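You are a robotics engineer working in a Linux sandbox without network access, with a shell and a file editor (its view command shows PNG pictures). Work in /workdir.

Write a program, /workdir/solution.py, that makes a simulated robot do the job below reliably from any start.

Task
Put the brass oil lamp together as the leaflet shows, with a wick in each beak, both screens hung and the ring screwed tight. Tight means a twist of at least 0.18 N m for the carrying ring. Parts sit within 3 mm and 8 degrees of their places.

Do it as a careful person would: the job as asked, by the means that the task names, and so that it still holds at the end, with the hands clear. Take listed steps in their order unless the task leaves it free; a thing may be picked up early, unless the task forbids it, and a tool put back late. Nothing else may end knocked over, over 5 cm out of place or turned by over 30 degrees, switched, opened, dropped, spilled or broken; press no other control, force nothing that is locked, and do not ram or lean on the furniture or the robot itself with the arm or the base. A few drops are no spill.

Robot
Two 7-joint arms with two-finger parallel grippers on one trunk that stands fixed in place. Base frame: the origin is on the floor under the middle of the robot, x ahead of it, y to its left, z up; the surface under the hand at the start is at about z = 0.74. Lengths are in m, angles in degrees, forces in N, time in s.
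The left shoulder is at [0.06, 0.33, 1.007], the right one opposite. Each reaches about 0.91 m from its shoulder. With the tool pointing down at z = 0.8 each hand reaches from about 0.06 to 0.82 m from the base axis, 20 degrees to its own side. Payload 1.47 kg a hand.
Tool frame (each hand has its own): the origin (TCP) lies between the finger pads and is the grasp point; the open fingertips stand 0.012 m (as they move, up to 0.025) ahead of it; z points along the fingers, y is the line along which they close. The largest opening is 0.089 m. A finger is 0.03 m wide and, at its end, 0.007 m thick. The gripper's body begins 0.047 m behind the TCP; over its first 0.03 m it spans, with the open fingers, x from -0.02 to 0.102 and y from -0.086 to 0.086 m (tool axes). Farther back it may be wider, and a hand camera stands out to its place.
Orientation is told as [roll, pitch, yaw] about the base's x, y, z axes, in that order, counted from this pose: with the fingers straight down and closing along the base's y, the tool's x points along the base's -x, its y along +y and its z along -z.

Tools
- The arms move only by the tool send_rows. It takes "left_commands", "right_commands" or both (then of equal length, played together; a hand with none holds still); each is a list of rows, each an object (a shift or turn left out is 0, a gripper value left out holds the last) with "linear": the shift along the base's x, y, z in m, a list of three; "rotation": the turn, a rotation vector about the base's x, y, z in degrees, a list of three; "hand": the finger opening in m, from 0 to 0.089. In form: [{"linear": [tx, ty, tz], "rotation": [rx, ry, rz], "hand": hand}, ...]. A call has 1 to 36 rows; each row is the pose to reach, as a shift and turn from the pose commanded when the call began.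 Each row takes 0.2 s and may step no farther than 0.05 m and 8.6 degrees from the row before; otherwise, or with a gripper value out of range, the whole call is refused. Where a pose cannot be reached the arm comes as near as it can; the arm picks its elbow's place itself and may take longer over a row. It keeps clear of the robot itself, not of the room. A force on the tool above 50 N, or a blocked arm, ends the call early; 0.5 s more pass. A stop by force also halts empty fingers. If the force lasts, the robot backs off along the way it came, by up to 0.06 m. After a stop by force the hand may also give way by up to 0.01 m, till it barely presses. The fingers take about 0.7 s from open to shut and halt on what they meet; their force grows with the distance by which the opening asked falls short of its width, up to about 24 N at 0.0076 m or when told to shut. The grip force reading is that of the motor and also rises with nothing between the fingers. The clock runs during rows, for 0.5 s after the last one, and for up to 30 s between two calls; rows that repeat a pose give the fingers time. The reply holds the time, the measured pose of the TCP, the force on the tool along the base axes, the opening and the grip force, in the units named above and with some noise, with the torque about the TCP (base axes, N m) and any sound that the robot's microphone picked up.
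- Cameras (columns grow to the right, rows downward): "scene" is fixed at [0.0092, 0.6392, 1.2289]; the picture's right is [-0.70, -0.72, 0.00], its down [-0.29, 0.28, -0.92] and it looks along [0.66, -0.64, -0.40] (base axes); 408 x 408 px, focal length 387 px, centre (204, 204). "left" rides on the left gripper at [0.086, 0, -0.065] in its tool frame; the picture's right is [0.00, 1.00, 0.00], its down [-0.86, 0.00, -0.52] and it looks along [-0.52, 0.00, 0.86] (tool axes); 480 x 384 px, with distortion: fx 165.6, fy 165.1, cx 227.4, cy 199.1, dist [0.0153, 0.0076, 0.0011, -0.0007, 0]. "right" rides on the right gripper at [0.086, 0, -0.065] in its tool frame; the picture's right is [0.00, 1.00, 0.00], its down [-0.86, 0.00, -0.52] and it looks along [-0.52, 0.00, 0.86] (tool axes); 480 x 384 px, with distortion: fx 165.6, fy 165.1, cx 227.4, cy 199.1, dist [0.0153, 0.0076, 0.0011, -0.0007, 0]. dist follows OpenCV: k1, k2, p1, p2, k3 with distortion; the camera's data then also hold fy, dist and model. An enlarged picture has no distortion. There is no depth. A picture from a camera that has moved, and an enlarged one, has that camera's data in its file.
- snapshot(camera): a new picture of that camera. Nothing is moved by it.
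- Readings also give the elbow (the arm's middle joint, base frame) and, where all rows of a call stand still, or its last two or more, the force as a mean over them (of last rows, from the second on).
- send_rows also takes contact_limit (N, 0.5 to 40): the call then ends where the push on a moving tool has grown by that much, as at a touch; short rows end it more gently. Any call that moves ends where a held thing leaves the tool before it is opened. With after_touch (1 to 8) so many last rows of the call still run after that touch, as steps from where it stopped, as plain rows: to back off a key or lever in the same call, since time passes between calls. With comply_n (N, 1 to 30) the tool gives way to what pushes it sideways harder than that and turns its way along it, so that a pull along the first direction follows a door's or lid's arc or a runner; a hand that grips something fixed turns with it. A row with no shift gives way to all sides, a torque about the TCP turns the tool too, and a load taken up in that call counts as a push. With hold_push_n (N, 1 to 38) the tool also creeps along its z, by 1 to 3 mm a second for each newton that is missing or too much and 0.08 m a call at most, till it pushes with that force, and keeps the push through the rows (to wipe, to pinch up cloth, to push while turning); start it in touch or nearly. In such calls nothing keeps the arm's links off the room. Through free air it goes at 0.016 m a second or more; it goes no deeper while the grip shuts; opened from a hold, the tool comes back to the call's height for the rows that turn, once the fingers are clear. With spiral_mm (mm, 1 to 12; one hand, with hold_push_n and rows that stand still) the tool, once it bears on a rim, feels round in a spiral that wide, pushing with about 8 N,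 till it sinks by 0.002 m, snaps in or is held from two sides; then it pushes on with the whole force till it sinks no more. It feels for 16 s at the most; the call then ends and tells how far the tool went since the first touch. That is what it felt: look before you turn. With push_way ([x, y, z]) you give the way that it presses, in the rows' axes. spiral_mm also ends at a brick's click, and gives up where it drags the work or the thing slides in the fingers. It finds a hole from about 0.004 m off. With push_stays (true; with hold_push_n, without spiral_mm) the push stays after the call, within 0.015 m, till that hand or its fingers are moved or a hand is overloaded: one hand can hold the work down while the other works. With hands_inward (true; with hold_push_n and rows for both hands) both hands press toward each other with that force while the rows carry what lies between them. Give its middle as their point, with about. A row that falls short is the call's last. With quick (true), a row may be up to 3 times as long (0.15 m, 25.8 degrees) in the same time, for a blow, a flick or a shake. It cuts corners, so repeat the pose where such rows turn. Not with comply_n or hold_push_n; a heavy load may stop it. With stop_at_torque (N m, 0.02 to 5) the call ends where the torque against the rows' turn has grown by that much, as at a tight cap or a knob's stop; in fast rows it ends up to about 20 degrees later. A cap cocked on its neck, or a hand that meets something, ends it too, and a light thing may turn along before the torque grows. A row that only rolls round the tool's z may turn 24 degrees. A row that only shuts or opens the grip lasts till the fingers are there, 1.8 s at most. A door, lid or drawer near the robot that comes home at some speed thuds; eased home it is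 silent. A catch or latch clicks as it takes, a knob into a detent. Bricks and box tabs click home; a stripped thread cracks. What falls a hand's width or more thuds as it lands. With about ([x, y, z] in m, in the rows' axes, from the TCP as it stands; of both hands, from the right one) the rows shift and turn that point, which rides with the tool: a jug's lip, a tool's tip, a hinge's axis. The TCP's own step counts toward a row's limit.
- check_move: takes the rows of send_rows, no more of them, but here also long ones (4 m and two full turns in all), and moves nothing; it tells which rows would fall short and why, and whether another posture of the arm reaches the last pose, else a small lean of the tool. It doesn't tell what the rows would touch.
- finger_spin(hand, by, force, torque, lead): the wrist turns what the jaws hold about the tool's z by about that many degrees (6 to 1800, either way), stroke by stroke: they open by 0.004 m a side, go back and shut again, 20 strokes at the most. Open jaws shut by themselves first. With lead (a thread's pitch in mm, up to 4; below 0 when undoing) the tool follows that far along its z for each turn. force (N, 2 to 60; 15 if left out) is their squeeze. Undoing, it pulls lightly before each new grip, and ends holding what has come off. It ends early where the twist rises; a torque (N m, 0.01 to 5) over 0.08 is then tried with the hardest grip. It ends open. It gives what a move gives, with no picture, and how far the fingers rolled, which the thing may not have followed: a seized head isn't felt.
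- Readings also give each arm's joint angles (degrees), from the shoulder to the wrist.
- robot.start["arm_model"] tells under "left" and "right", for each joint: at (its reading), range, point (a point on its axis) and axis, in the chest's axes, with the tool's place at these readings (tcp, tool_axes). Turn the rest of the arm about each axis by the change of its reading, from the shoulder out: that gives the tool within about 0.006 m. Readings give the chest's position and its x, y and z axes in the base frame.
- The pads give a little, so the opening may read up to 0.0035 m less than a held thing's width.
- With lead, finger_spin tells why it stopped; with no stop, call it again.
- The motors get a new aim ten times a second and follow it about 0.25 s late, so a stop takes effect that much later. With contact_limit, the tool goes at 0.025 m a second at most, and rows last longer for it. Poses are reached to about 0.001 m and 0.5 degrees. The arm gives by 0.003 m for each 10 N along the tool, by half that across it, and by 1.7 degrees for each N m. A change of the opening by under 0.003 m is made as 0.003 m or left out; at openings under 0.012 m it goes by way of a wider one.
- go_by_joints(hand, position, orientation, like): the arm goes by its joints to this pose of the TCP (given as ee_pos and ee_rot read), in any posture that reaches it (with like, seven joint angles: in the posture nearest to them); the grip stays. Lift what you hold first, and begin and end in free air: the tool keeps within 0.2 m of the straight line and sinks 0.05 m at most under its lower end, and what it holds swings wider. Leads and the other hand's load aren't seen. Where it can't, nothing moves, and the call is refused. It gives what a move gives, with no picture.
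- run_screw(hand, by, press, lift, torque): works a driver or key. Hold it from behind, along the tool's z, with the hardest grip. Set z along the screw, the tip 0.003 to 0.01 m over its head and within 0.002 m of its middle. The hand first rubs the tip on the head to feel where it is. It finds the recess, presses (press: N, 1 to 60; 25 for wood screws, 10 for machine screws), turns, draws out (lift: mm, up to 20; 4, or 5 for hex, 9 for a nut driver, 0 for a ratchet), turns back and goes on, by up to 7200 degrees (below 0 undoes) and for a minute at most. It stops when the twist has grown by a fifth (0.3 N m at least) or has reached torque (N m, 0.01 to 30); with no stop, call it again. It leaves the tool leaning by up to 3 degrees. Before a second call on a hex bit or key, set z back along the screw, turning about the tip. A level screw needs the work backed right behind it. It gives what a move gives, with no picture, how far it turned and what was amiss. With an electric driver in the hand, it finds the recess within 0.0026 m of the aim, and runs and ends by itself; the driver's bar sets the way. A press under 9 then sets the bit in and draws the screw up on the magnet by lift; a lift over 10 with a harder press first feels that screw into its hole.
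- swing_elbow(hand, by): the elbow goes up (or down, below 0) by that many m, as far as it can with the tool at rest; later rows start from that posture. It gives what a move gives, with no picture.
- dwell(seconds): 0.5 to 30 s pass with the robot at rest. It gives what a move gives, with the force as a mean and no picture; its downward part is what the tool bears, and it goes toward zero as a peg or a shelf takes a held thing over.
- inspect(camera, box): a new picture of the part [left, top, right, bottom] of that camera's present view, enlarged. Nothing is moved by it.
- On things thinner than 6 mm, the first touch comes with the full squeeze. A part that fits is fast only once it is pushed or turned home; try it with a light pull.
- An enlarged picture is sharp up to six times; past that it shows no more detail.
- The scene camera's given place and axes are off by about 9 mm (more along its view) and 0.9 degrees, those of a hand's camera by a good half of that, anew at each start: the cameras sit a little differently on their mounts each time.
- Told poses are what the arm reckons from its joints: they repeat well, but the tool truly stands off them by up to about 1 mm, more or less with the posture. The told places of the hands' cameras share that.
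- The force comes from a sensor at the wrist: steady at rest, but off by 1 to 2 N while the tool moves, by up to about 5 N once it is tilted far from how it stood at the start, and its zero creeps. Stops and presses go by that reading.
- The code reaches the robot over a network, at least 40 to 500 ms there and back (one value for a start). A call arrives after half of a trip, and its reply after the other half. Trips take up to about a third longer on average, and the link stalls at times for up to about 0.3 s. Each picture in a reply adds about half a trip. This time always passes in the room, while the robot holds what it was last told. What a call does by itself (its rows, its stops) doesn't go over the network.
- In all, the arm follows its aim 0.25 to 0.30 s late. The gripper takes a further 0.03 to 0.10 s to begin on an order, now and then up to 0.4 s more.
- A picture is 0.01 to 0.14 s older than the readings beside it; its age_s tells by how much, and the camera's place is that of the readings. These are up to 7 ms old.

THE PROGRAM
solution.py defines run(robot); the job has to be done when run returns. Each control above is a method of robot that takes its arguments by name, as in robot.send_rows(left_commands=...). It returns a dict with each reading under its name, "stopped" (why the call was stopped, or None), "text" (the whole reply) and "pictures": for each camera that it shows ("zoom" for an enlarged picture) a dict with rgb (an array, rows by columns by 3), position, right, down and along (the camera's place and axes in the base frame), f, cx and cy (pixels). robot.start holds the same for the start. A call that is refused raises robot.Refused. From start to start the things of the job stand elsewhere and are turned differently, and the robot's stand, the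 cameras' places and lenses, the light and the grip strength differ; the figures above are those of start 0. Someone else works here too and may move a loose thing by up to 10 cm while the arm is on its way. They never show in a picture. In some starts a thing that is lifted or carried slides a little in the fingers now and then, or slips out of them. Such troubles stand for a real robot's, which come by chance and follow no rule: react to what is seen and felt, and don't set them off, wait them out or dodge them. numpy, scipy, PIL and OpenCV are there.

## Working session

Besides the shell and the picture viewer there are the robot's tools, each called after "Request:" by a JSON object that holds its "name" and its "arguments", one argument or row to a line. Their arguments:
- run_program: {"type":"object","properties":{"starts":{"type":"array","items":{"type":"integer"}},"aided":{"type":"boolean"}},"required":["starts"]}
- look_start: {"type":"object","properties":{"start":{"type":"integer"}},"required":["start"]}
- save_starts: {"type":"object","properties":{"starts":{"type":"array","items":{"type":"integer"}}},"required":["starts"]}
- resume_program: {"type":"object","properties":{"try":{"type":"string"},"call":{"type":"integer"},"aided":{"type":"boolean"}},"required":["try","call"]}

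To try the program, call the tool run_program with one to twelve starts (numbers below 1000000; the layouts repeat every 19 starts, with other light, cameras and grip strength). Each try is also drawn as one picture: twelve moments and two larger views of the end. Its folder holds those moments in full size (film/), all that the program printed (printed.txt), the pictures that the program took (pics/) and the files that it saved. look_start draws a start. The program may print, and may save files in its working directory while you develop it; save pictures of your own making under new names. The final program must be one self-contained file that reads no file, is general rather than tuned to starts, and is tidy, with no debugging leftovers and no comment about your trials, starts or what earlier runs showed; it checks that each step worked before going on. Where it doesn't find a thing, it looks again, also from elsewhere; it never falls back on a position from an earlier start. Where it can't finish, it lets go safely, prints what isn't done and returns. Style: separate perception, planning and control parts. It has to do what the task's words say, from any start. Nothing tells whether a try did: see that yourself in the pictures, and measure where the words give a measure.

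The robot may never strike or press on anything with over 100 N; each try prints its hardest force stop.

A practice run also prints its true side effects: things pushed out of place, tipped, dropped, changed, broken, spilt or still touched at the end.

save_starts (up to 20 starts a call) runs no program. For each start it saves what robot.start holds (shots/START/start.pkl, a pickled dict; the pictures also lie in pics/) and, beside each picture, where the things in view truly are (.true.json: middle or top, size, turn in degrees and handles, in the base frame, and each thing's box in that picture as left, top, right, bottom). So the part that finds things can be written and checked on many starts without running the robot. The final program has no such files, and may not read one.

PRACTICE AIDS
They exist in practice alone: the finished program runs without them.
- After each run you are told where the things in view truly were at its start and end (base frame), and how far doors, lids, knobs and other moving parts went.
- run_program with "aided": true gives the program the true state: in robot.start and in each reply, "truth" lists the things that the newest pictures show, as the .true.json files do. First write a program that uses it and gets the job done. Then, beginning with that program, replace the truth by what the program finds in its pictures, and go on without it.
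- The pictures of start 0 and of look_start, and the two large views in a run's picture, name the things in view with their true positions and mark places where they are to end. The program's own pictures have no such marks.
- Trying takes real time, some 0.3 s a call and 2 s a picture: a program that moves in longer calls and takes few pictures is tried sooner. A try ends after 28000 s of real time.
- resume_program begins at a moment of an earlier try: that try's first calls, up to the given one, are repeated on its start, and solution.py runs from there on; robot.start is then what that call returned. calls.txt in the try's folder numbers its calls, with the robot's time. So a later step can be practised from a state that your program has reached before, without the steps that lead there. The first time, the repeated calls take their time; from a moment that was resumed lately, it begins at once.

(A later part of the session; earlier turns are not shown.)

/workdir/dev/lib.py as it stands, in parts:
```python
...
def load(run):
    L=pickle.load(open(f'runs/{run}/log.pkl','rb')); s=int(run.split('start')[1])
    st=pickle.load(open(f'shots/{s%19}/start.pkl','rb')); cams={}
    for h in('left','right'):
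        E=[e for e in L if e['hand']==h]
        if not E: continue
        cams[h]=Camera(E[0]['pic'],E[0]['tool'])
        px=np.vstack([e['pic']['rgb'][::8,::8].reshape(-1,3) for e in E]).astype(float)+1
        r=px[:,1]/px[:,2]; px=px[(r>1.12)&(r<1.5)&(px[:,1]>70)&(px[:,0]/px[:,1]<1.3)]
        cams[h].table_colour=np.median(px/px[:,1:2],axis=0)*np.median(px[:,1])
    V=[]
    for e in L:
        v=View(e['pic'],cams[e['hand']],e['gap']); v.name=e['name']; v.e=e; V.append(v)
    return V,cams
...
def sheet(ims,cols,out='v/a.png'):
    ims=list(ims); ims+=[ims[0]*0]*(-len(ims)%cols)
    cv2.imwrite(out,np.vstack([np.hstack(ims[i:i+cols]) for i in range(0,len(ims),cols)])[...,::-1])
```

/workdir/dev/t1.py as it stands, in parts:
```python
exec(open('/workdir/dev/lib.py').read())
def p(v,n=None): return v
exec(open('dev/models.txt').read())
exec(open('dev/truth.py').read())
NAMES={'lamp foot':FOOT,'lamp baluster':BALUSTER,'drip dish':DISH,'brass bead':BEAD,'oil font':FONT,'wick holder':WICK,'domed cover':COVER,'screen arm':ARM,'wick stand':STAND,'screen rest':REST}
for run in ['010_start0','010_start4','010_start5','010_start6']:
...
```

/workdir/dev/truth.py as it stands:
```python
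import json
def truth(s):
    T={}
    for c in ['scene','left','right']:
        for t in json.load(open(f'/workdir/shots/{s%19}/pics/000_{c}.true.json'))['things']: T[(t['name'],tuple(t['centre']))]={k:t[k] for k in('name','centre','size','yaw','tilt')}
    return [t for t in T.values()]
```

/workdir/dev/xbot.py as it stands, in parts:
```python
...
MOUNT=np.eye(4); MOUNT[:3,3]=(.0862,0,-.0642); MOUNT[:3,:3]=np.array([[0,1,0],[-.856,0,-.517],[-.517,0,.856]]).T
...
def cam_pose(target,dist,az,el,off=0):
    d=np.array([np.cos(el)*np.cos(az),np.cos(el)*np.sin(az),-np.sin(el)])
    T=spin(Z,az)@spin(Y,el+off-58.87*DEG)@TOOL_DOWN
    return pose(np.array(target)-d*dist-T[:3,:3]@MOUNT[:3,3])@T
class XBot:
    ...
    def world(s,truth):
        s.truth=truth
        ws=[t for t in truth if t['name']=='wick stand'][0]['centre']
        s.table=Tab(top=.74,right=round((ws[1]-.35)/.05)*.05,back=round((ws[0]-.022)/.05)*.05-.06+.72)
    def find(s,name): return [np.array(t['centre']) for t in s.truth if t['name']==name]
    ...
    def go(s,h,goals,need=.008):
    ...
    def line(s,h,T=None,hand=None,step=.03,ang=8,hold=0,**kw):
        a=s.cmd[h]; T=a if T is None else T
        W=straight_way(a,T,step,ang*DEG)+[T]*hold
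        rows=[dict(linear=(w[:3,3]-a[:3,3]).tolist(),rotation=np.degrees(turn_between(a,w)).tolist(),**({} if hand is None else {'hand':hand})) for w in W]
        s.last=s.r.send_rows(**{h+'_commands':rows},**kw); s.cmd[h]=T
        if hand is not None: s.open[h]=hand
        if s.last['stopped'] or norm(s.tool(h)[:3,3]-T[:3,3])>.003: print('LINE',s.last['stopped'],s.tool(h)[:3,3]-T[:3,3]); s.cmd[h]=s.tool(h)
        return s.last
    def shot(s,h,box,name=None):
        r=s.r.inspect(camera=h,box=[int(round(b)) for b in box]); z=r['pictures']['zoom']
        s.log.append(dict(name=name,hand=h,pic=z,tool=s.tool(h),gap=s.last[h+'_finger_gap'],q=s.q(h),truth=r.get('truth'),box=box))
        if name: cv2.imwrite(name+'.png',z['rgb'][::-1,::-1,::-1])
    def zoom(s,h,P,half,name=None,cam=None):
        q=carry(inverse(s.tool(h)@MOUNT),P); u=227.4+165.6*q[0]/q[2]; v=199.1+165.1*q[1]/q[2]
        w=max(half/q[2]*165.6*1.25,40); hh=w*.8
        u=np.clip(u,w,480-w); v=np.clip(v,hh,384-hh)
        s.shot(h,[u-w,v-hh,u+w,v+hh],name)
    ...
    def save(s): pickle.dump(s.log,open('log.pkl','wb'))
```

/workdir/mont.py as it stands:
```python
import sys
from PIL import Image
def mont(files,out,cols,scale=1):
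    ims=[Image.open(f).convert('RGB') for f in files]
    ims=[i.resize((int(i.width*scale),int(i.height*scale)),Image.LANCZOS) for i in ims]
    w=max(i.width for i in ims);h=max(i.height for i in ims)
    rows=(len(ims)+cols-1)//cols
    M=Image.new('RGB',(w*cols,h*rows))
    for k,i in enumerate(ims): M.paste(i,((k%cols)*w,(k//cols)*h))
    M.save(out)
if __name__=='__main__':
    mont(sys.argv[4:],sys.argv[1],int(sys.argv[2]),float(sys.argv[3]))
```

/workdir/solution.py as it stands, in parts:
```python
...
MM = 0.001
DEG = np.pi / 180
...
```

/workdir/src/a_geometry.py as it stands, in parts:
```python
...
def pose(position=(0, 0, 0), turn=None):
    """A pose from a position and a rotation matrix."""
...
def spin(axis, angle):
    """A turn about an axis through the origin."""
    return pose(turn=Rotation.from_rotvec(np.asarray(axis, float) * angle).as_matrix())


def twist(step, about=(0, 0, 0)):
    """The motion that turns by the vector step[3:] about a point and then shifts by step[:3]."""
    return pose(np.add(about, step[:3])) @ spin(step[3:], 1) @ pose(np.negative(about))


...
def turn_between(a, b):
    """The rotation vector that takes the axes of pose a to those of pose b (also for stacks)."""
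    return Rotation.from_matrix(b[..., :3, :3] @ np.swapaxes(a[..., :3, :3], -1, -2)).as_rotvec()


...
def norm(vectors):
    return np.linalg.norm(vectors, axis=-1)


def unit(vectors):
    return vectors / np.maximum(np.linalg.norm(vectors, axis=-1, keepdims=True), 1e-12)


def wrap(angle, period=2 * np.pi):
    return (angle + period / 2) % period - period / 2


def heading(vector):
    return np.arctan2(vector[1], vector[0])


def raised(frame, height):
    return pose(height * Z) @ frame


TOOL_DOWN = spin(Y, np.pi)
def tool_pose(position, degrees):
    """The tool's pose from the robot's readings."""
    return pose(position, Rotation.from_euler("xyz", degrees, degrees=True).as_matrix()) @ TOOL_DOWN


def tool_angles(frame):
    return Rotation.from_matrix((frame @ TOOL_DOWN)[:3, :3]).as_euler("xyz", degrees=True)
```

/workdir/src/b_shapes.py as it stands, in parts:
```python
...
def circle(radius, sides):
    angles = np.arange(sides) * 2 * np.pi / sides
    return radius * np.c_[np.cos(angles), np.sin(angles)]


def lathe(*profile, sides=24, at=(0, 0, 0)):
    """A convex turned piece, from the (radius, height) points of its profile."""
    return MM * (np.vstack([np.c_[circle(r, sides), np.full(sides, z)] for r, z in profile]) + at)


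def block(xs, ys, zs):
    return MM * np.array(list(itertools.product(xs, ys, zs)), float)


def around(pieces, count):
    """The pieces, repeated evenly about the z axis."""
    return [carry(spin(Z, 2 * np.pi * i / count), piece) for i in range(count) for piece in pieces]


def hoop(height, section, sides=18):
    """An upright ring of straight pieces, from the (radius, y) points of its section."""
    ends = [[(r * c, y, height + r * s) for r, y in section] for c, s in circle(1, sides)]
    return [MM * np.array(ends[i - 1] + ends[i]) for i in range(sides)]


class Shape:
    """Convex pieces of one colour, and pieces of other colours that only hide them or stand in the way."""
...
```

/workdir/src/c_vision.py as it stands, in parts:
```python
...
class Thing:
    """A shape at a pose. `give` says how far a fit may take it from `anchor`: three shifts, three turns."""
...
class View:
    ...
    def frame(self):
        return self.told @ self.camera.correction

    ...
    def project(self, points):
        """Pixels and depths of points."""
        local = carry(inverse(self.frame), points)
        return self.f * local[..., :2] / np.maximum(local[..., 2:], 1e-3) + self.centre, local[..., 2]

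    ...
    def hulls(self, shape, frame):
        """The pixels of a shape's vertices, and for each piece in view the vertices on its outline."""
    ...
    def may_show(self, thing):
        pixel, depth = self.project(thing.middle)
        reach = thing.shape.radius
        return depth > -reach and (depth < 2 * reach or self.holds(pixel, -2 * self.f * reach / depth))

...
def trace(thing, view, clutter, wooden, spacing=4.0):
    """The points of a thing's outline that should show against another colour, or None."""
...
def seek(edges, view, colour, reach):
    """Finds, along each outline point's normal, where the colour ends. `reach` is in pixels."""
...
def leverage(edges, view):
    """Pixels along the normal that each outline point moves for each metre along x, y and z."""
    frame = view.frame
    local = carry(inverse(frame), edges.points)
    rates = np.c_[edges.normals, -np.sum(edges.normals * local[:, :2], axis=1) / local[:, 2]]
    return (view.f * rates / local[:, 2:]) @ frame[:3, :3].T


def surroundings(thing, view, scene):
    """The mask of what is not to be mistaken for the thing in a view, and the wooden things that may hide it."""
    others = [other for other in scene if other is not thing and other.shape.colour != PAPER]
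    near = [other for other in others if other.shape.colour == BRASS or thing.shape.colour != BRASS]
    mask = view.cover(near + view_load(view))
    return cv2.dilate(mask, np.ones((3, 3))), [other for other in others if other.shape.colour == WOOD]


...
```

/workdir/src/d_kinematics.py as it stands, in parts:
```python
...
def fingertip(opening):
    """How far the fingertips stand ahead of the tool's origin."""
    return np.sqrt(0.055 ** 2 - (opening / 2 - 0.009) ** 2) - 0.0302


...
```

View /workdir/v/a.png

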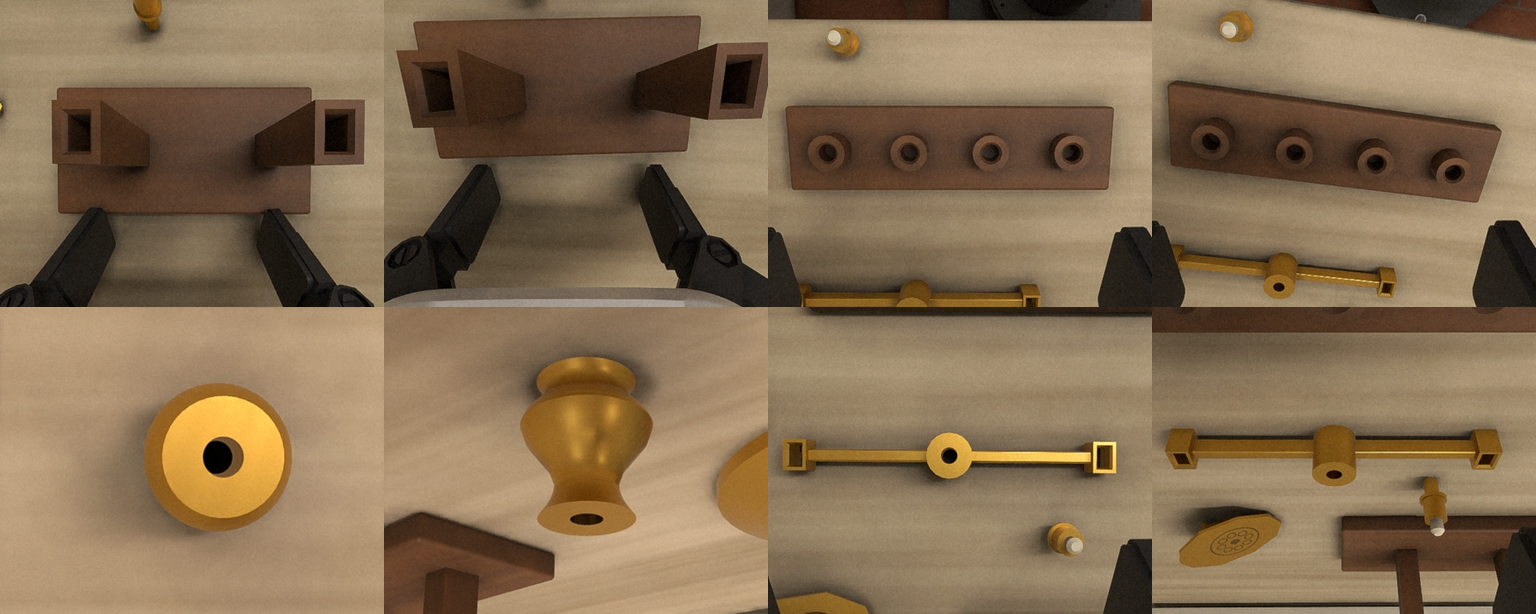

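```bash
cd /workdir && cat > dev/models.txt <<'E'
FOOT = Shape(BRASS, [
    lathe((p(62,'o0'), 0), (p(62,'o0'), p(4)), (p(36,'o1'), 14), sides=48), lathe((p(36,'o1'), 14), (p(20,'o2'), 22), sides=32), lathe((p(20,'o2'), 22), (p(11,'o3'), 30)),
    lathe((p(11,'o3'), 30), (p(9.5,'o4'), 34)), lathe((p(9.5,'o4'), 34), (p(13), p(40)))]
    + [lathe((p(3.5,'rod'), z), (p(3.5,'rod'), z + 31), sides=16) for z in range(40, 195, 31)]
    + [lathe((p(3,'th'), 195), (p(3,'th'), p(207.5)), (p(1.5), p(209)), sides=16)])
BALUSTER = Shape(BRASS, [
    lathe((p(12.5,'b0'), 0), (p(12.5,'b0'), p(2)), (p(9.5,'b1'), 6)), lathe((p(9.5,'b1'), 6), (p(15.5), 11), (p(17), 15), (p(15.5), 19), (p(8,'b3'), 29)),
    lathe((p(8,'b3'), 29), (p(9,'b5'), 34)), lathe((p(9,'b5'), 34), (p(12.5), p(38)))])
DISH = Shape(BRASS, [
    lathe((20, 0), (40, 3), (p(60), p(9)), sides=48), lathe((9, 4), (9, 18)), lathe((9, 18), (11, 20))])
BEAD = Shape(BRASS, [lathe((p(9.5,'e0'), 0), (p(12.3,'e1'), 4), (p(13.4,'e2'), 8), (p(13.4,'e2'), 12), (p(12.3,'e1'), 16), (p(9.5,'e0'), p(20)))])
FONT = Shape(BRASS, [
    lathe((p(13,'f0'), 0), (p(13,'f0'), 6)), lathe((p(13), 4), (p(20), 10), (p(24), 16), (p(26,'f4'), 22), (p(26,'f4'), p(30)), sides=32)]
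    + around([np.vstack([block([22], (-p(8,'f1'), p(8,'f1')), (p(13), p(26))), block([44], (-p(4,'f2'), p(4,'f2')), (p(15), p(26)))]),
              lathe((p(8,'f3'), p(14)), (p(8,'f3'), p(30)), at=(p(50), 0, 0))], 4))
WICK = Shape(BRASS, [
    lathe((p(4,'w1'), 0), (p(4,'w1'), 10), sides=16), lathe((p(7.5,'w2'), p(10)), (p(7.5,'w2'), p(12)), sides=16), lathe((p(6,'w3'), 12), (p(6,'w3'), p(26)), sides=16)],
    [lathe((3.5, 26), (3.5, 32), (2, 34), sides=12)])
COVER = Shape(BRASS, [
    lathe((p(27,'c0'), 0), (p(27,'c0'), p(3)), (p(22), 8), (p(16), 12), (p(9), 15), sides=32), lathe((p(9,'c1'), 14), (p(9,'c1'), 23)), lathe((p(9,'c1'), p(23)), (p(10.5), p(26)))])
ARM = Shape(BRASS, [lathe((p(10.5,'a1'), 0), (p(10.5,'a1'), p(22)))] + around([
    block((9, 70), (-p(2.5,'a2'), p(2.5,'a2')), (p(6), p(15))), block((p(69.5), p(79.5)), (-p(7,'a3'), p(7,'a3')), (p(3), p(18)))], 2))
RING = Shape(BRASS, [lathe((p(12,'r0'), 0), (p(12,'r0'), p(6)), (p(6), 18))] + hoop(
    p(37.5), [(p(22), 0), (p(20,'r1'), p(3.5,'r2')), (p(16,'r3'), p(3.5,'r2')), (p(14), 0), (p(16,'r3'), -p(3.5,'r2')), (p(20,'r1'), -p(3.5,'r2'))]))
SCREEN = Shape(BRASS, [
    MM * np.array([(x, y * p(25.2,'s1'), z * p(34,'s2')) for z, y in circle(1, 10) for x in (p(-2,'s3'), 0)]),
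    block((p(-19), -2), (-p(4.5,'s4'), p(4.5,'s4')), (p(8), p(14))), block((p(-18), p(-13)), (-p(4,'s5'), p(4,'s5')), (p(-5), 8))])
STAND = Shape(WOOD, [block((-95, 95), (-25, 25), (0, p(8)))] + [lathe((p(10,'t1'), 6), (p(10,'t1'), 26), sides=12, at=(x*p(22,'t3'), 0, 0)) for x in (-3,-1,1,3)], grain=4 * MM)
REST = Shape(WOOD, [block((-70, 70), (-35, 35), (0, p(8)))] + around([block((p(28), p(42)), (-p(8,'u1'), p(8,'u1')), (6, 64))], 2), grain=3 * MM)
E
cat >> dev/lib.py <<'E'
exec(open('dev/truth.py').read())
KIND={'lamp foot':'FOOT','lamp baluster':'BALUSTER','drip dish':'DISH','brass bead':'BEAD','oil font':'FONT','wick holder':'WICK','domed cover':'COVER','screen arm':'ARM','wick stand':'STAND','screen rest':'REST','carrying ring':'RING','lamp screen':'SCREEN'}
def guesses(t,shape):
    k=KIND[t['name']]; yaw,tilt=t['yaw']*DEG,t['tilt']*DEG
    if not tilt: return [pose((*t['centre'][:2],.74))@spin(Z,yaw)]
    R={'SCREEN':[spin(Z,yaw+a)@spin(Y,-tilt) for a in(0,np.pi)],'RING':[spin(Z,yaw+a)@spin(X,tilt) for a in(0,np.pi)]}.get(k) or [spin(Z,a*np.pi/8)@spin(X,tilt) for a in range(16)]
    return [pose(t['centre'])@r@pose(-shape.middle) for r in R]
def truth_things(s,V,cams,G=None):
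    G=G or globals(); T=[t for t in truth(s) if t['name'] in KIND]
    th=[Thing(KIND[t['name']],G[KIND[t['name']]],guesses(t,G[KIND[t['name']]])[0],FREE if t['tilt'] else UPRIGHT) for t in T]
    up=[a for a,t in zip(th,T) if not t['tilt'] and a.shape.colour==BRASS]
    for a in up: a.give=UPRIGHT*(.001,.001,1,1,1,1)
    fit(up,V,th,(12,9,6,4,2,1.5,1,1),list(cams.values()))
    for a,t in zip(th,T):
        if t['tilt']:
            best=None
            for g in guesses(t,a.shape):
                a.frame=g; a.anchor=g; a.give=np.array([.003]*3+[.2]*3); fit([a],V,th,(4,3,2,1.5,1,1))
                if best is None or a.support>best[0]: best=(a.support,a.frame,g)
            a.support,a.frame,a.anchor=best
    return th
E
sed -i "s/^    V=\[\]$/    V=[]/; s/^    L=pickle.load(open(f'runs\/{run}\/log.pkl','rb')); s=int(run.split('start')\[1\])/&\n    for e in L:\n        if 'pose' in e: e['tool']=pose(*e['pose']); e['gap']=.089/" dev/lib.py
cat > dev/mfit.py <<'E'
exec(open('/workdir/dev/lib.py').read())
src=open('dev/models.txt').read()
names={}; th0=[]
def sub(m):
    v=float(m.group(1)); n=m.group(3)
    if n is None or n not in names: th0.append(v); i=len(th0)-1; names[n or i]=i
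    else: i=names[n]
    return f'TH[{i}]'
code=re.sub(r"(?<![a-z])p\((-?[\d.]+)(,'(\w+)')?\)",sub,src); th0=np.array(th0); TH=th0.copy()
def build(TH):
    G=dict(globals(),TH=TH); exec(code,G); return G
G=build(TH); data=[]
for run in sys.argv[1:]:
    V,cams=load(run); V=[v for v in V if v.f>200]; s=int(run.split('start')[1])
    th=truth_things(s,V,cams,G)
    if run=='009_start13': th=[t for t in th if t.name!='BALUSTER']
    data.append((V,cams,th)); print(run,[(t.name,round(t.support,2)) for t in th if t.support<.6])
for it,reach in enumerate((4,3,2,1.5,1.5,1,1,1,.7,.7,.7,.7)):
    G=build(TH); D={k:np.zeros((len(TH),*G[k].vertices.shape)) for k in KIND.values()}
    for i in range(len(TH)):
        H=build(TH+np.eye(len(TH))[i])
        for k in D: D[k][i]=H[k].vertices-G[k].vertices
    N=np.eye(len(TH))*(1/3**2+1/1.**2); b=(th0-TH)/3**2
    for V,cams,th in data:
        for t in th: t.shape=G[t.name]
        fit(th,V,th,(reach,),list(cams.values()))
        for t in th:
            Nt=np.zeros((len(TH)+6,)*2); bt=np.zeros(len(TH)+6); Nt[-6:,-6:]=np.diag(t.give**-2.)
            for v in V:
                e=trace(t,v,*surroundings(t,v,th)) if v.may_show(t) else None
                if e is None: continue
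                pm=v.f*MM/np.median(v.project(e.points)[1]); w=max(reach*pm*(3 if t.shape.colour==WOOD and it<5 else 1),2.5); seek(e,v,t.shape.colour,w)
                r=leverage(e,v); a,c,s=e.between.T; dv=D[t.name][:,a.astype(int)]*(1-s)[:,None]+D[t.name][:,c.astype(int)]*s[:,None]
                J=np.c_[np.einsum('kni,ni->nk',dv@t.frame[:3,:3].T,r),r,np.cross(e.points-t.middle,r)]
                W=e.weights/(1+(e.offsets/(.6*w))**2)**2/(2*max(.8,.25*pm))**2*min(1,pm/3)**2*4
                Nt+=J.T@(J*W[:,None]); bt+=J.T@(W*e.offsets)
            K=Nt[:-6,-6:]@np.linalg.inv(Nt[-6:,-6:]); N+=Nt[:-6,:-6]-K@Nt[-6:,:-6]; b+=bt[:-6]-K@bt[-6:]
    TH=TH+np.linalg.solve(N,b)
print(re.sub(r'TH\[(\d+)\]',lambda m:f'{TH[int(m.group(1))]:.1f}',code))
for V,cams,th in data:
    print([(t.name[:3],round(float(t.support),2)) for t in th])
    for h,c in cams.items(): print(h,c.correction[:3,3]*1000,np.degrees(turn_between(np.eye(4),c.correction)))
    for t in th:
        if t.give[5]<1: print(t.name,t.frame[:3,3]*1000,Rotation.from_matrix(t.frame[:3,:3]).as_euler('ZYX',degrees=True))
def wire(v,th):
    im=v.rgb.copy()
    for t in th:
        if not v.may_show(t): continue
        px,hs=v.hulls(t.shape,t.frame)
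        for h in hs.values(): cv2.polylines(im,[np.round(np.clip(px[h],-1e4,1e4)*8).astype(np.int32)],True,(0,255,255),1,cv2.LINE_AA,3)
    return im[::-1,::-1]
want={'005_start5':'armend0 ring0 ring3 scrA1 scrA2 scrB3 bal1 rest1'.split(),'009_start13':'font1 font0 dish1 cover1 bead1 tip2 foot0 wick0'.split()}
sheet([wire(v,th) for run,(V,cams,th) in zip(sys.argv[1:],data) for v in V if v.name in want.get(run,[])],4)
E
time python3 dev/mfit.py 005_start5 009_start13 010_start0 010_start4 010_start6
```

```text
005_start5 [('BALUSTER', np.float64(0.4)), ('WICK', np.float64(0.35)), ('WICK', np.float64(0.0)), ('WICK', np.float64(0.24)), ('COVER', np.float64(0.6)), ('SCREEN', np.float64(0.48)), ('RING', np.float64(0.38)), ('REST', 0.0), ('STAND', 0.0)]
009_start13 [('ARM', np.float64(0.0)), ('STAND', 0.0), ('REST', 0.0)]
010_start0 [('STAND', 0.0), ('REST', 0.0)]
010_start4 [('SCREEN', np.float64(0.04)), ('REST', 0.0), ('STAND', 0.0)]
010_start6 [('SCREEN', np.float64(0.15)), ('STAND', 0.0), ('REST', 0.0)]
FOOT = Shape(BRASS, [
    lathe((61.5, 0), (61.5, 5.2), (32.2, 14), sides=48), lathe((32.2, 14), (20.3, 22), sides=32), lathe((20.3, 22), (12.1, 30)),
    lathe((12.1, 30), (10.2, 34)), lathe((10.2, 34), (13.8, 40.8))]
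    + [lathe((3.3, z), (3.3, z + 31), sides=16) for z in range(40, 195, 31)]
    + [lathe((2.6, 195), (2.6, 207.1), (1.6, 208.8), sides=16)])
BALUSTER = Shape(BRASS, [
    lathe((13.1, 0), (13.1, 3.5), (9.3, 6)), lathe((9.3, 6), (17.0, 11), (16.2, 15), (12.9, 19), (6.5, 29)),
    lathe((6.5, 29), (9.7, 34)), lathe((9.7, 34), (12.2, 34.6))])
DISH = Shape(BRASS, [
    lathe((20, 0), (40, 3), (59.7, 9.5), sides=48), lathe((9, 4), (9, 18)), lathe((9, 18), (11, 20))])
BEAD = Shape(BRASS, [lathe((9.8, 0), (11.9, 4), (13.0, 8), (13.0, 12), (11.9, 16), (9.8, 19.1))])
FONT = Shape(BRASS, [
    lathe((13.7, 0), (13.7, 6)), lathe((12.5, 4), (21.4, 10), (25.5, 16), (27.0, 22), (27.0, 30.1), sides=32)]
    + around([np.vstack([block([22], (-7.2, 7.2), (10.6, 27.2)), block([44], (-4.5, 4.5), (16.3, 27.1))]),
              lathe((7.7, 14.0), (7.7, 30.3), at=(49.7, 0, 0))], 4))
WICK = Shape(BRASS, [
    lathe((3.9, 0), (3.9, 10), sides=16), lathe((7.5, 11.6), (7.5, 13.4), sides=16), lathe((5.8, 12), (5.8, 25.7), sides=16)],
    [lathe((3.5, 26), (3.5, 32), (2, 34), sides=12)])
COVER = Shape(BRASS, [
    lathe((26.9, 0), (26.9, 2.9), (19.3, 8), (11.9, 12), (6.2, 15), sides=32), lathe((8.8, 14), (8.8, 23)), lathe((8.8, 23.8), (11.2, 25.0))])
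ARM = Shape(BRASS, [lathe((10.5, 0), (10.5, 21.7))] + around([
    block((9, 70), (-2.8, 2.8), (3.2, 10.3)), block((68.6, 79.3), (-7.4, 7.4), (-0.1, 13.8))], 2))
RING = Shape(BRASS, [lathe((11.7, 0), (11.7, 4.9), (5.3, 18))] + hoop(
    36.3, [(20.4, 0), (18.5, 3.1), (15.5, 3.1), (13.5, 0), (15.5, -3.1), (18.5, -3.1)]))
SCREEN = Shape(BRASS, [
    MM * np.array([(x, y * 25.1, z * 34.2) for z, y in circle(1, 10) for x in (-1.8, 0)]),
    block((-18.7, -2), (-4.4, 4.4), (12.0, 15.6)), block((-17.0, -11.8), (-3.7, 3.7), (-0.7, 8))])
STAND = Shape(WOOD, [block((-95, 95), (-25, 25), (0, 9.0))] + [lathe((10.0, 6), (10.0, 26), sides=12, at=(x*22.0, 0, 0)) for x in (-3,-1,1,3)], grain=4 * MM)
REST = Shape(WOOD, [block((-70, 70), (-35, 35), (0, 9.4))] + around([block((19.1, 38.0), (-7.8, 7.8), (6, 64))], 2), grain=3 * MM)

[('FOO', 0.82), ('BAL', 0.53), ('DIS', 0.62), ('BEA', 0.99), ('FON', 0.8), ('WIC', 0.94), ('WIC', 0.0), ('WIC', 1.0), ('COV', 0.57), ('ARM', 0.99), ('SCR', 0.85), ('SCR', 0.83), ('RIN', 0.98), ('RES', 0.44), ('STA', 0.14)]
left [-3.36 -0.31 -2.43] [ 0.13 -0.41  0.09]
right [4.34 4.37 2.55] [0.37 0.21 0.11]
SCREEN [ 461.67 -291.62  754.52] [ 93.8  -67.28  -0.45]
SCREEN [ 422.06 -394.95  754.93] [-67.35 -67.54   0.02]
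RING [ 350.98 -376.7   752.53] [-178.89   -0.32  100.09]
[('FOO', 0.89), ('DIS', 0.7), ('BEA', 0.97), ('FON', 0.87), ('WIC', 0.89), ('WIC', 0.96), ('WIC', 0.94), ('WIC', 0.93), ('COV', 0.87), ('ARM', 0.0), ('SCR', 0.89), ('SCR', 0.86), ('RIN', 0.96), ('STA', 0.96), ('RES', 0.56)]
left [-1.3  -4.42 -3.12] [ 0.27 -0.05  0.45]
SCREEN [543.95 -36.47 754.83] [-50.83 -67.17   0.  ]
SCREEN [ 706.69 -453.36  764.9 ] [-58.1  -47.53 174.98]
RING [ 707.24 -221.32  752.78] [71.32 -0.29 99.78]
[('FOO', 0.98), ('BAL', 0.97), ('DIS', 1.0), ('BEA', 0.89), ('FON', 0.98), ('WIC', 0.86), ('WIC', 0.87), ('WIC', 1.0), ('WIC', 0.78), ('COV', 0.98), ('ARM', 0.99), ('SCR', 0.88), ('SCR', 0.87), ('RIN', 0.98), ('STA', 0.82), ('RES', 0.78)]
left [1.67 0.15 6.25] [ 0.1  -0.31 -0.21]
right [-2.62 -1.8  -3.85] [ 0.44 -0.43 -0.48]
WICK [ 445.87 -450.55  748.92] [-6.67 -1.23 97.39]
SCREEN [ 551.37 -109.36  754.58] [169.71 -67.12   1.26]
SCREEN [ 537.69 -203.03  754.47] [153.07 -67.3    0.8 ]
RING [ 590.5  -290.88  751.93] [20.12  0.11 99.21]
[('FOO', 0.99), ('BAL', 0.79), ('DIS', 0.97), ('BEA', 0.86), ('FON', 0.92), ('WIC', 0.96), ('WIC', 0.88), ('WIC', 0.76), ('WIC', 0.66), ('COV', 1.0), ('ARM', 0.98), ('SCR', 0.04), ('SCR', 0.94), ('RIN', 0.98), ('RES', 0.71), ('STA', 0.8)]
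left [ 9.9  -0.47  9.71] [-0.13 -0.12 -0.5 ]
right [3.54 6.73 4.11] [-0.31  0.37 -0.15]
WICK [ 548.78 -197.    748.58] [-53.04   3.04  98.57]
SCREEN [ 653.82 -178.63  769.64] [140.77 -86.72 -43.59]
SCREEN [ 513.03 -169.32  754.68] [ 90.55 -67.43   2.58]
RING [ 597.55 -416.94  751.97] [-163.32    0.8    99.28]
[('FOO', 0.98), ('BAL', 0.91), ('DIS', 1.0), ('BEA', 1.0), ('FON', 0.91), ('WIC', 0.91), ('WIC', 0.86), ('WIC', 0.86), ('WIC', 0.8), ('COV', 0.93), ('ARM', 0.98), ('SCR', 0.15), ('SCR', 0.88), ('RIN', 0.85), ('STA', 0.8), ('RES', 0.75)]
left [ 0.69  2.25 -6.05] [ 0.08 -0.1  -0.4 ]
right [ 3.93 -0.98  3.12] [ 0.04  0.19 -0.05]
SCREEN [ 419.37 -281.4   757.87] [110.06 -75.59  16.04]
SCREEN [ 576.41 -248.25  754.87] [ 85.78 -66.49   0.25]
RING [ 420.81 -263.45  752.54] [-101.64    0.34  100.13]
real	0m59.213s
user	1m18.468s
sys	0m1.361s
```

View /workdir/v/a.png

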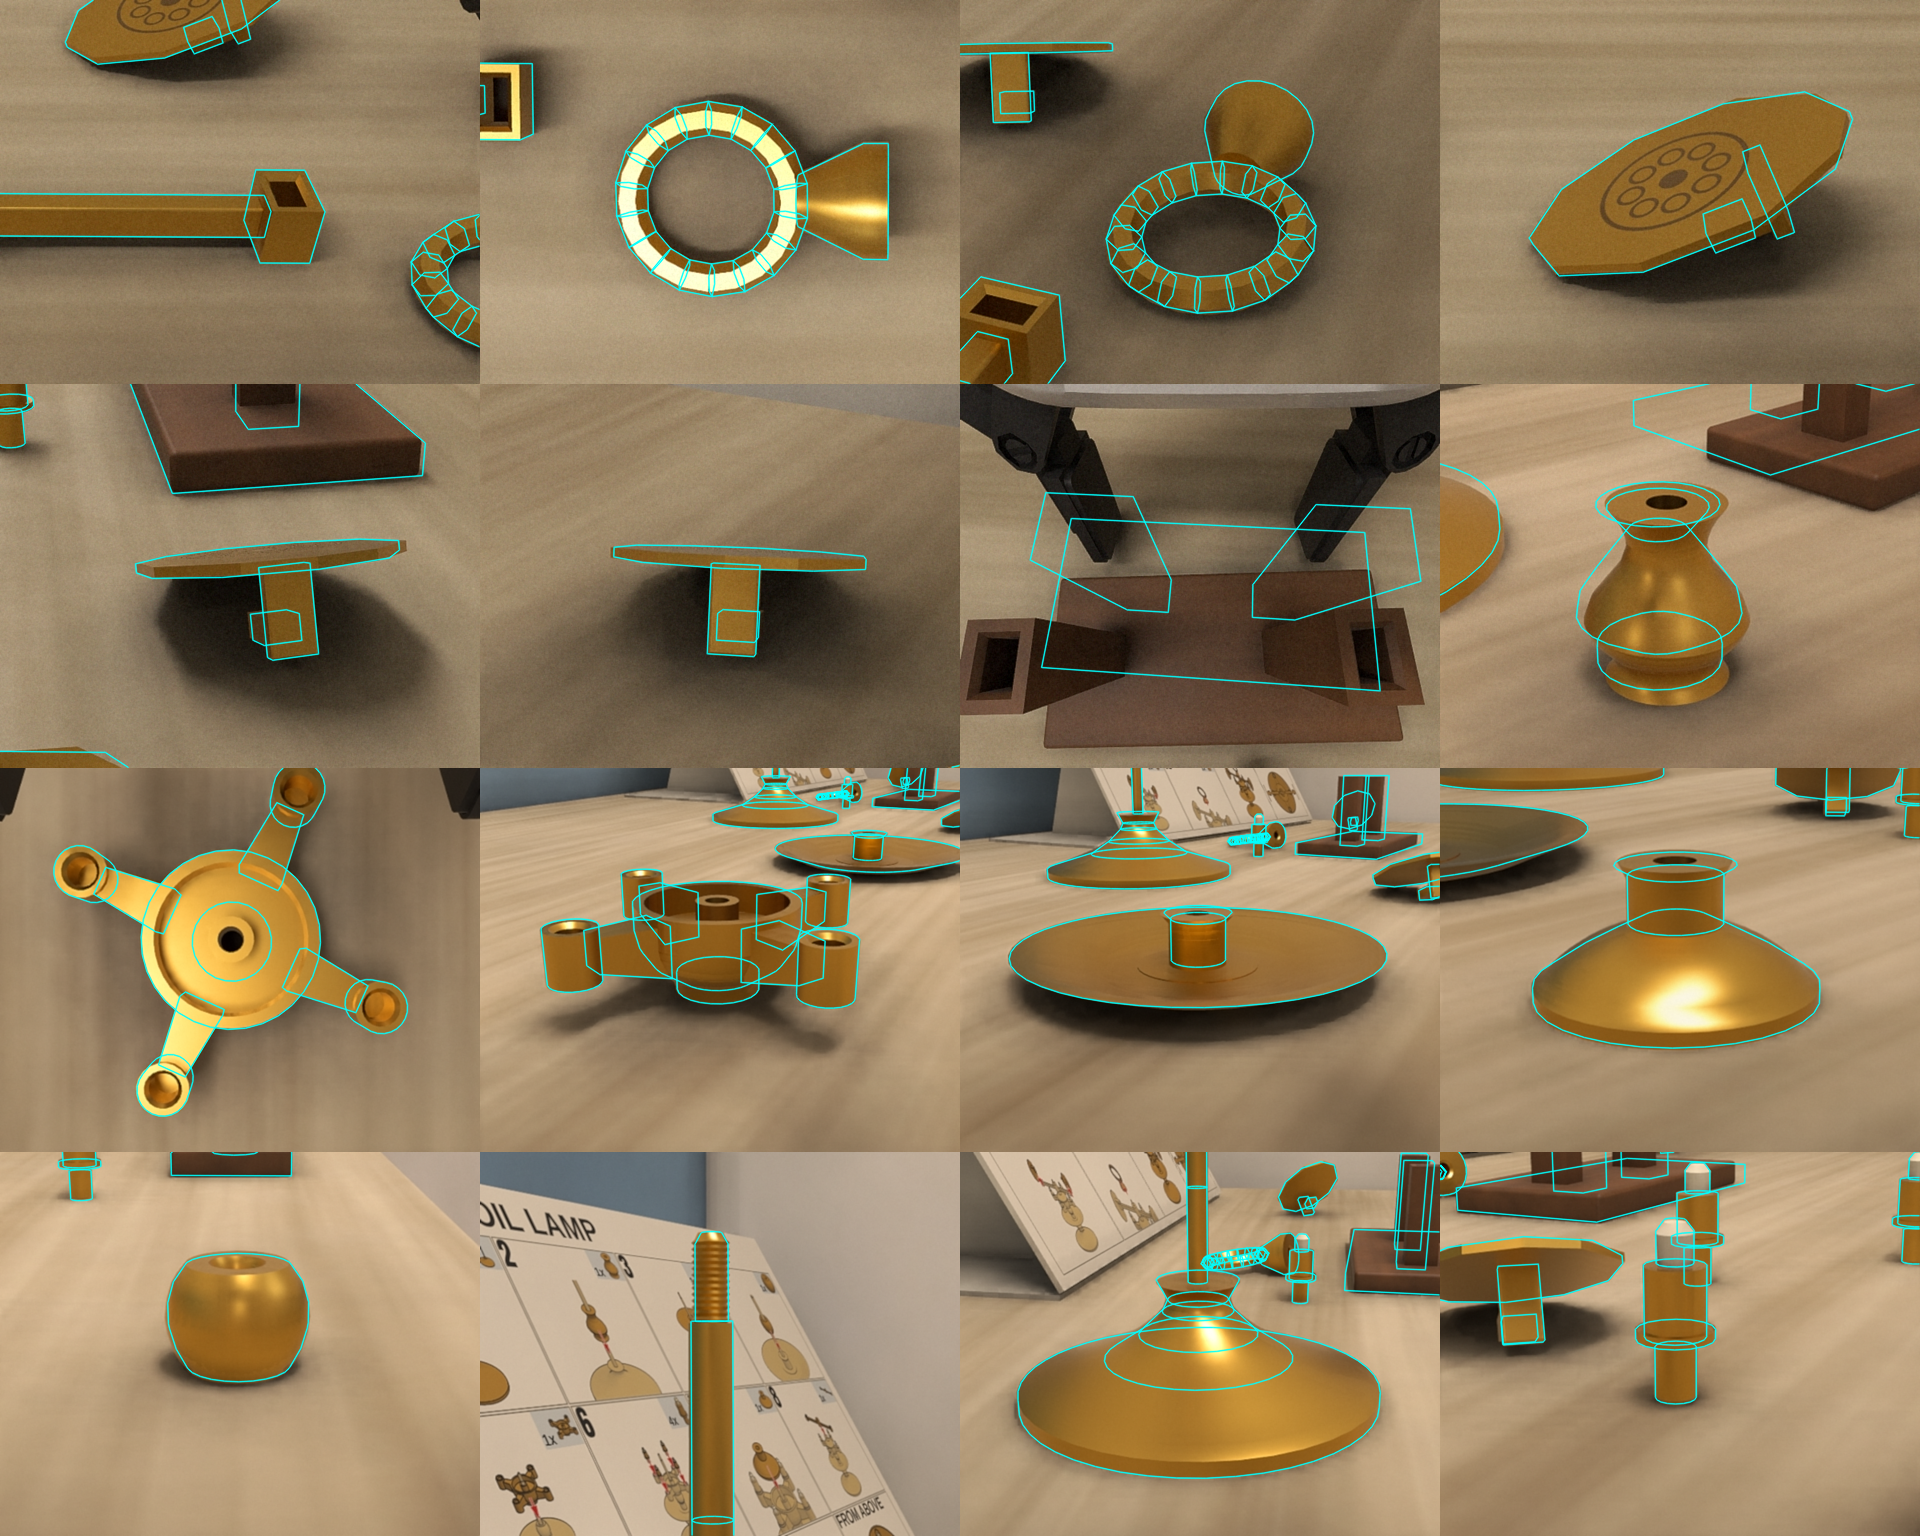

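```bash
cd /workdir && cat > dev/e2.py <<'E'
def run(robot):
    b=XBot(robot); b.world([t for t in TR if t['name']!='leaflet'])
    other={'left':'right','right':'left'}; sg={'left':1,'right':-1}
    for h in b.ch:
        for x,yaw,el in((.3,0,58),(.6,170,66)):
            T=spin(Z,sg[h]*yaw*DEG)@spin(Y,(el-58.87)*DEG)@TOOL_DOWN
            if b.go(h,pose(np.array([x,sg[h]*.2,1.125])-T[:3,:3]@MOUNT[:3,3])@T): b.shot(h,[27,70,227,230]); b.shot(h,[227,70,427,230])
        b.go(h,tool_pose([.32,sg[h]*.35,1.1],[0,0,180]))
    def job(h,name,near,yaws,tipz,width,opn,off=(0,0)):
        o=other[h]; b.skip=name; P=min(b.find(name),key=lambda c:norm(c[:2]-near))
        b.line(h,hand=opn)
        for k in range(2):
            if not b.go(h,[tool_pose([P[0]+off[0],P[1]+off[1],.86],[0,0,y]) for y in yaws]): return
            b.zoom(h,P,.08); Q=[np.array(t['centre']) for t in b.log[-1]['truth'] if t['name']==name]
            Q=min(Q,key=lambda c:norm(c[:2]-near)) if Q else P
            if norm(Q-P)<.003: break
            print('moved',name,P,Q); P=Q
        up=b.cmd[h].copy(); G=up.copy(); G[2,3]=.74+tipz-0*MM+fingertip(width)
        f0=np.array(robot.dwell(seconds=1)[h+'_ft_force'])
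        b.line(h,G,step=.02); r=b.line(h,hand=0.); print(name,'gap',r[h+'_finger_gap'],r[h+'_grip_force'],r[h+'_ft_force'],r[h+'_ee_pos'],G[:3,3]); b.open[h]=width
        b.line(h,up); r=robot.dwell(seconds=1); print('   weight',np.array(r[h+'_ft_force'])-f0,r[h+'_finger_gap'])
        b.shot(h,[227-62,256-50,227+62,256+50],name.split()[1]+'_own')
        C=np.array([.45,0,1.05]); s=sg[h]
        b.go(h,[tool_pose(C,[0,0,y]) for y in(0,180)]); T0=b.cmd[h].copy(); M=C-(fingertip(width)-.01)*Z*1
        if b.go(o,[cam_pose(M,.19,(s*90+k)*DEG,5*DEG) for k in(-30,-15,0,-45)] if s>0 else [cam_pose(M,.19,(s*90+k)*DEG,5*DEG) for k in(30,15,0,45)],need=.0):
            cam=(b.cmd[o]@MOUNT)[:3,3]; d=unit((cam-C)*(1,1,0)); rad=.035 if width<.05 and name not in('drip dish','screen arm') else .06
            az=np.degrees(heading(d)); k0=wrap(az-tool_angles(T0)[2],180)
            for i,(k,tl) in enumerate(((k0,0),(k0-np.sign(k0)*90,0),(k0-np.sign(k0)*90,35),(k0,60))):
                T=twist(np.r_[0,0,0,np.cross(-Z,d)*tl*DEG],M)@twist([0,0,0,0,0,k*DEG],C)@T0
                b.line(h,T); b.zoom(o,M,rad,name.split()[1]+str(i))
            b.line(h,T0)
            b.go(o,tool_pose([.32,sg[o]*.35,1.1],[0,0,180]),need=0)
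        b.go(h,up); b.line(h,raised(G,.0005),step=.02); b.line(h,hand=opn); b.line(h,up); b.skip=None
        b.go(h,tool_pose([.32,sg[h]*.35,1.1],[0,0,180]))
    job('right','lamp screen',(.461,-.295),(93.5,-86.5),.003,.048,.065,(.0007,.0034))
    job('right','carrying ring',(.35,-.348),(91,-89),.0015,.041,.055,(0,.007))
    job('left','lamp baluster',(.389,.017),(0,180),.008,.034,.05)
    job('left','drip dish',(.347,.248),(0,180),.009,.02,.04)
    job('left','oil font',(.339,.436),(-112+45+90,-112+45-90),.02,.054,.07)
    job('left','domed cover',(.626,.225),(0,180),.017,.02,.04)
    job('right','screen arm',(.371,-.224),(90,-90),.004,.021,.04)
    h='left'; b.skip='lamp foot'; P=b.find('lamp foot')[0]; b.line(h,hand=.03); b.go(h,tool_pose([P[0],P[1],1.0],[0,0,0])); b.line(h,raised(b.cmd[h],-.075))
    f0=np.array(robot.dwell(seconds=1)[h+'_ft_force']); r=b.line(h,hand=0.); print(r['text']); b.line(h,raised(b.cmd[h],.03)); print('foot',np.array(robot.dwell(seconds=1)[h+'_ft_force'])-f0)
    b.line(h,pose((0,.17,0))@b.cmd[h],step=.02); r=b.line(h,raised(b.cmd[h],-.035),step=.005,contact_limit=3); print(r['text']); b.line(h,hand=.03); b.line(h,raised(b.cmd[h],.1))
    b.save()
E
cat > dev/xb.sh <<'E'
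#!/bin/bash
# xb.sh experiment start
(cat src/a_geometry.py src/b_shapes.py src/d_kinematics.py dev/xbot.py; python3 -c "
exec(open('dev/truth.py').read()); print('TR=',truth($2))"; cat dev/$1.py) > solution.py
E
chmod +x dev/xb.sh; dev/xb.sh e2 5; python3 -c "import solution"
```

```text
(no output)
```

Request:
{"name": "run_program", "arguments": {
  "starts": [5],
  "aided": true
}}

```text
start 5: the program ran to its end; ended at 228 s after 132 calls; force stops 0; side effects: none; picture: runs/011_start5/film.png
truly, at the start (base frame, m): lamp foot middle [0.502, 0.061, 0.844], turned -177.0 degrees; lamp baluster middle [0.389, 0.017, 0.759], turned 150.0 degrees; drip dish middle [0.347, 0.248, 0.75], turned 25.0 degrees; brass bead middle [0.227, 0.198, 0.75], turned 157.0 degrees; oil font middle [0.339, 0.436, 0.755], turned -112.0 degrees; wick holder middle [0.41, -0.169, 0.757], turned -102.0 degrees; wick holder middle [0.21, 0.111, 0.757], turned 107.0 degrees; wick holder middle [0.339, -0.063, 0.757], turned 28.0 degrees; domed cover middle [0.626, 0.225, 0.753], turned 94.0 degrees; screen arm middle [0.371, -0.224, 0.751], turned -90.0 degrees; lamp screen middle [0.461, -0.295, 0.746], turned 93.0 degrees; lamp screen middle [0.42, -0.392, 0.746], turned -67.0 degrees; carrying ring middle [0.35, -0.348, 0.748], turned -179.0 degrees; screen rest middle [0.487, -0.15, 0.772], turned -90.0 degrees; wick stand middle [0.272, -0.2, 0.753], turned -90.0 degrees; leaflet middle [0.727, -0.194, 0.873], turned -90.0 degrees
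truly, at the end (base frame, m): lamp foot middle [0.503, 0.231, 0.845], turned -175.0 degrees; lamp baluster middle [0.39, 0.017, 0.759], turned 159.0 degrees; drip dish middle [0.347, 0.248, 0.75], turned 23.0 degrees; brass bead middle [0.227, 0.198, 0.75], turned 157.0 degrees; oil font middle [0.34, 0.436, 0.755], turned -112.0 degrees; wick holder middle [0.41, -0.169, 0.757], turned -102.0 degrees; wick holder middle [0.21, 0.111, 0.757], turned 107.0 degrees; wick holder middle [0.339, -0.063, 0.757], turned 28.0 degrees; wick holder middle [0.212, -0.258, 0.757], turned 77.0 degrees; domed cover middle [0.626, 0.226, 0.753], turned 101.0 degrees; screen arm middle [0.371, -0.224, 0.751], turned -90.0 degrees; lamp screen middle [0.463, -0.294, 0.746], turned 93.0 degrees; lamp screen middle [0.42, -0.392, 0.746], turned -67.0 degrees; carrying ring middle [0.35, -0.347, 0.748], turned -180.0 degrees; wick stand middle [0.272, -0.2, 0.753], turned -90.0 degrees; screen rest middle [0.487, -0.15, 0.772], turned -90.0 degrees
[0.3385, 0.4355, 0.7816] [0.339  0.436  0.7818]
   weight [ 0.1 -0.1 -2.5] 0.0524
no way [ 0.4067 -0.075   1.0866] 0.03 -0.0296594854373693
domed cover gap 0.0208 26.2 [-0.3, 0.1, 0.4] [0.6259, 0.2251, 0.7819] [0.626  0.225  0.7818]
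   weight [ 0.   0.1 -0.6] 0.0208
no way [ 0.4067 -0.075   1.0835] 0.03 -0.027875875978041316
screen arm gap 0.0208 25.9 [0.4, -0.2, 0.2] [0.3716, -0.2238, 0.769] [ 0.371  -0.224   0.7688]
   weight [-0.2  0.1 -1. ] 0.0208
no way [0.4067 0.075  1.0835] 0.03 -0.028391509869435082
time: 217.6
left_ee_pos: [0.5017, 0.0609, 0.9249]
left_ee_rot: [-0.1, 0.0, -0.2]
left_ft_force: [0.2, -1.9, 0.3]
left_mean force: [0.2, -0.87, 0.25]
left_wrist_torque: [-0.04, -0.05, -0.01]
left_finger_gap: 0.0068
left_grip_force: 26.3
left_joint angles: [-5.5, 14.4, 39.9, 110.0, -10.6, 59.3, -141.3]
left_elbow: [0.174, 0.307, 1.281]
right_ee_pos: [0.3206, -0.3499, 1.0998]
right_ee_rot: [0.1, -0.2, 179.9]
right_ft_force: [0.6, 0.0, 0.3]
right_mean force: [0.25, -0.09, 0.24]
right_wrist_torque: [0.0, 0.09, -0.02]
right_finger_gap: 0.0404
right_grip_force: 0.1
right_joint angles: [-4.1, -41.5, -0.1, 130.1, -0.2, 91.5, -4.1]
right_elbow: [-0.094, -0.3191, 1.2612]
left joints allow a turn about the tool's z of: [60.0, -320.0]
chest position: [-0.0, -0.0002, 1.007]
chest axes: [[1.0, 0.0, 0.0], [0.0, 1.0, 0.0001], [0.0, -0.0001, 1.0]]
foot [ -0.1  -0.2 -11.3]
LINE stopped in row 7 (left hand): the force on the tool changed by as much as was asked; the commanded pose now lies on the row's line, as far along as the tool got [0.0004 0.0001 0.0053]
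time: 225.5
left_ee_pos: [0.5024, 0.2311, 0.9253]
left_ee_rot: [0.1, 0.2, -0.1]
left_ft_force: [-0.4, 0.0, -8.8]
left_wrist_torque: [0.02, 0.02, -0.01]
left_finger_gap: 0.0068
left_grip_force: 26.1
left_joint angles: [-18.1, -0.4, 30.7, 124.4, 0.2, 56.1, -167.7]
left_elbow: [0.1088, 0.318, 1.3]
right_ee_pos: [0.3207, -0.3498, 1.0998]
right_ee_rot: [0.1, -0.2, 179.9]
right_ft_force: [0.5, -0.1, 0.2]
right_wrist_torque: [0.02, 0.08, -0.02]
right_finger_gap: 0.0404
right_grip_force: 0.0
right_joint angles: [-4.1, -41.5, -0.1, 130.1, -0.2, 91.5, -4.1]
right_elbow: [-0.094, -0.3191, 1.2612]
left joints allow a turn about the tool's z of: [0.0, -340.0]
chest position: [0.0001, 0.0, 1.007]
chest axes: [[1.0, 0.0, -0.0001], [0.0, 1.0, -0.0001], [0.0001, 0.0001, 1.0]]
stopped in row 7 (left hand): the force on the tool changed by as much as was asked; the commanded pose now lies on the row's line, as far along as the tool got
```

```bash
cd /workdir && head -22 runs/011_start5/printed.txt | cut -c1-200; python3 mont.py v/a.png 4 0.8 runs/011_start5/*_own.png
```

```text
lamp screen gap 0.0476 25.2 [0.2, -0.1, 0.1] [0.4619, -0.2917, 0.7655] [ 0.4617 -0.2916  0.7657]
   weight [ 0.2  0.1 -0.6] 0.0476
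no way [0.4067 0.075  1.0856] 0.03 -0.029197869308328357
carrying ring gap 0.0408 25.8 [0.3, -0.1, 0.1] [0.3501, -0.3409, 0.7649] [ 0.35   -0.341   0.7651]
   weight [-0.5  0.  -0.9] 0.0408
no way [0.4067 0.075  1.0847] 0.03 -0.027667899770613284
lamp baluster gap 0.0324 25.8 [-0.1, 0.4, 0.4] [0.3886, 0.0172, 0.7721] [0.389  0.017  0.7722]
   weight [ 0.1  0.1 -1.3] 0.0324
no way [ 0.4067 -0.075   1.0841] 0.03 -0.028897932814337966
drip dish gap 0.022 26.1 [0.0, -0.1, 0.3] [0.3469, 0.248, 0.7738] [0.347  0.248  0.7738]
   weight [ 0.1  0.  -1.7] 0.022
no way [ 0.4067 -0.075   1.0835] 0.03 -0.027949540368369948
oil font gap 0.0524 25.8 [0.1, -0.3, 0.3] [0.3385, 0.4355, 0.7816] [0.339  0.436  0.7818]
   weight [ 0.1 -0.1 -2.5] 0.0524
no way [ 0.4067 -0.075   1.0866] 0.03 -0.0296594854373693
domed cover gap 0.0208 26.2 [-0.3, 0.1, 0.4] [0.6259, 0.2251, 0.7819] [0.626  0.225  0.7818]
   weight [ 0.   0.1 -0.6] 0.0208
no way [ 0.4067 -0.075   1.0835] 0.03 -0.027875875978041316
screen arm gap 0.0208 25.9 [0.4, -0.2, 0.2] [0.3716, -0.2238, 0.769] [ 0.371  -0.224   0.7688]
   weight [-0.2  0.1 -1. ] 0.0208
no way [0.4067 0.075  1.0835] 0.03 -0.028391509869435082
time: 217.6
```

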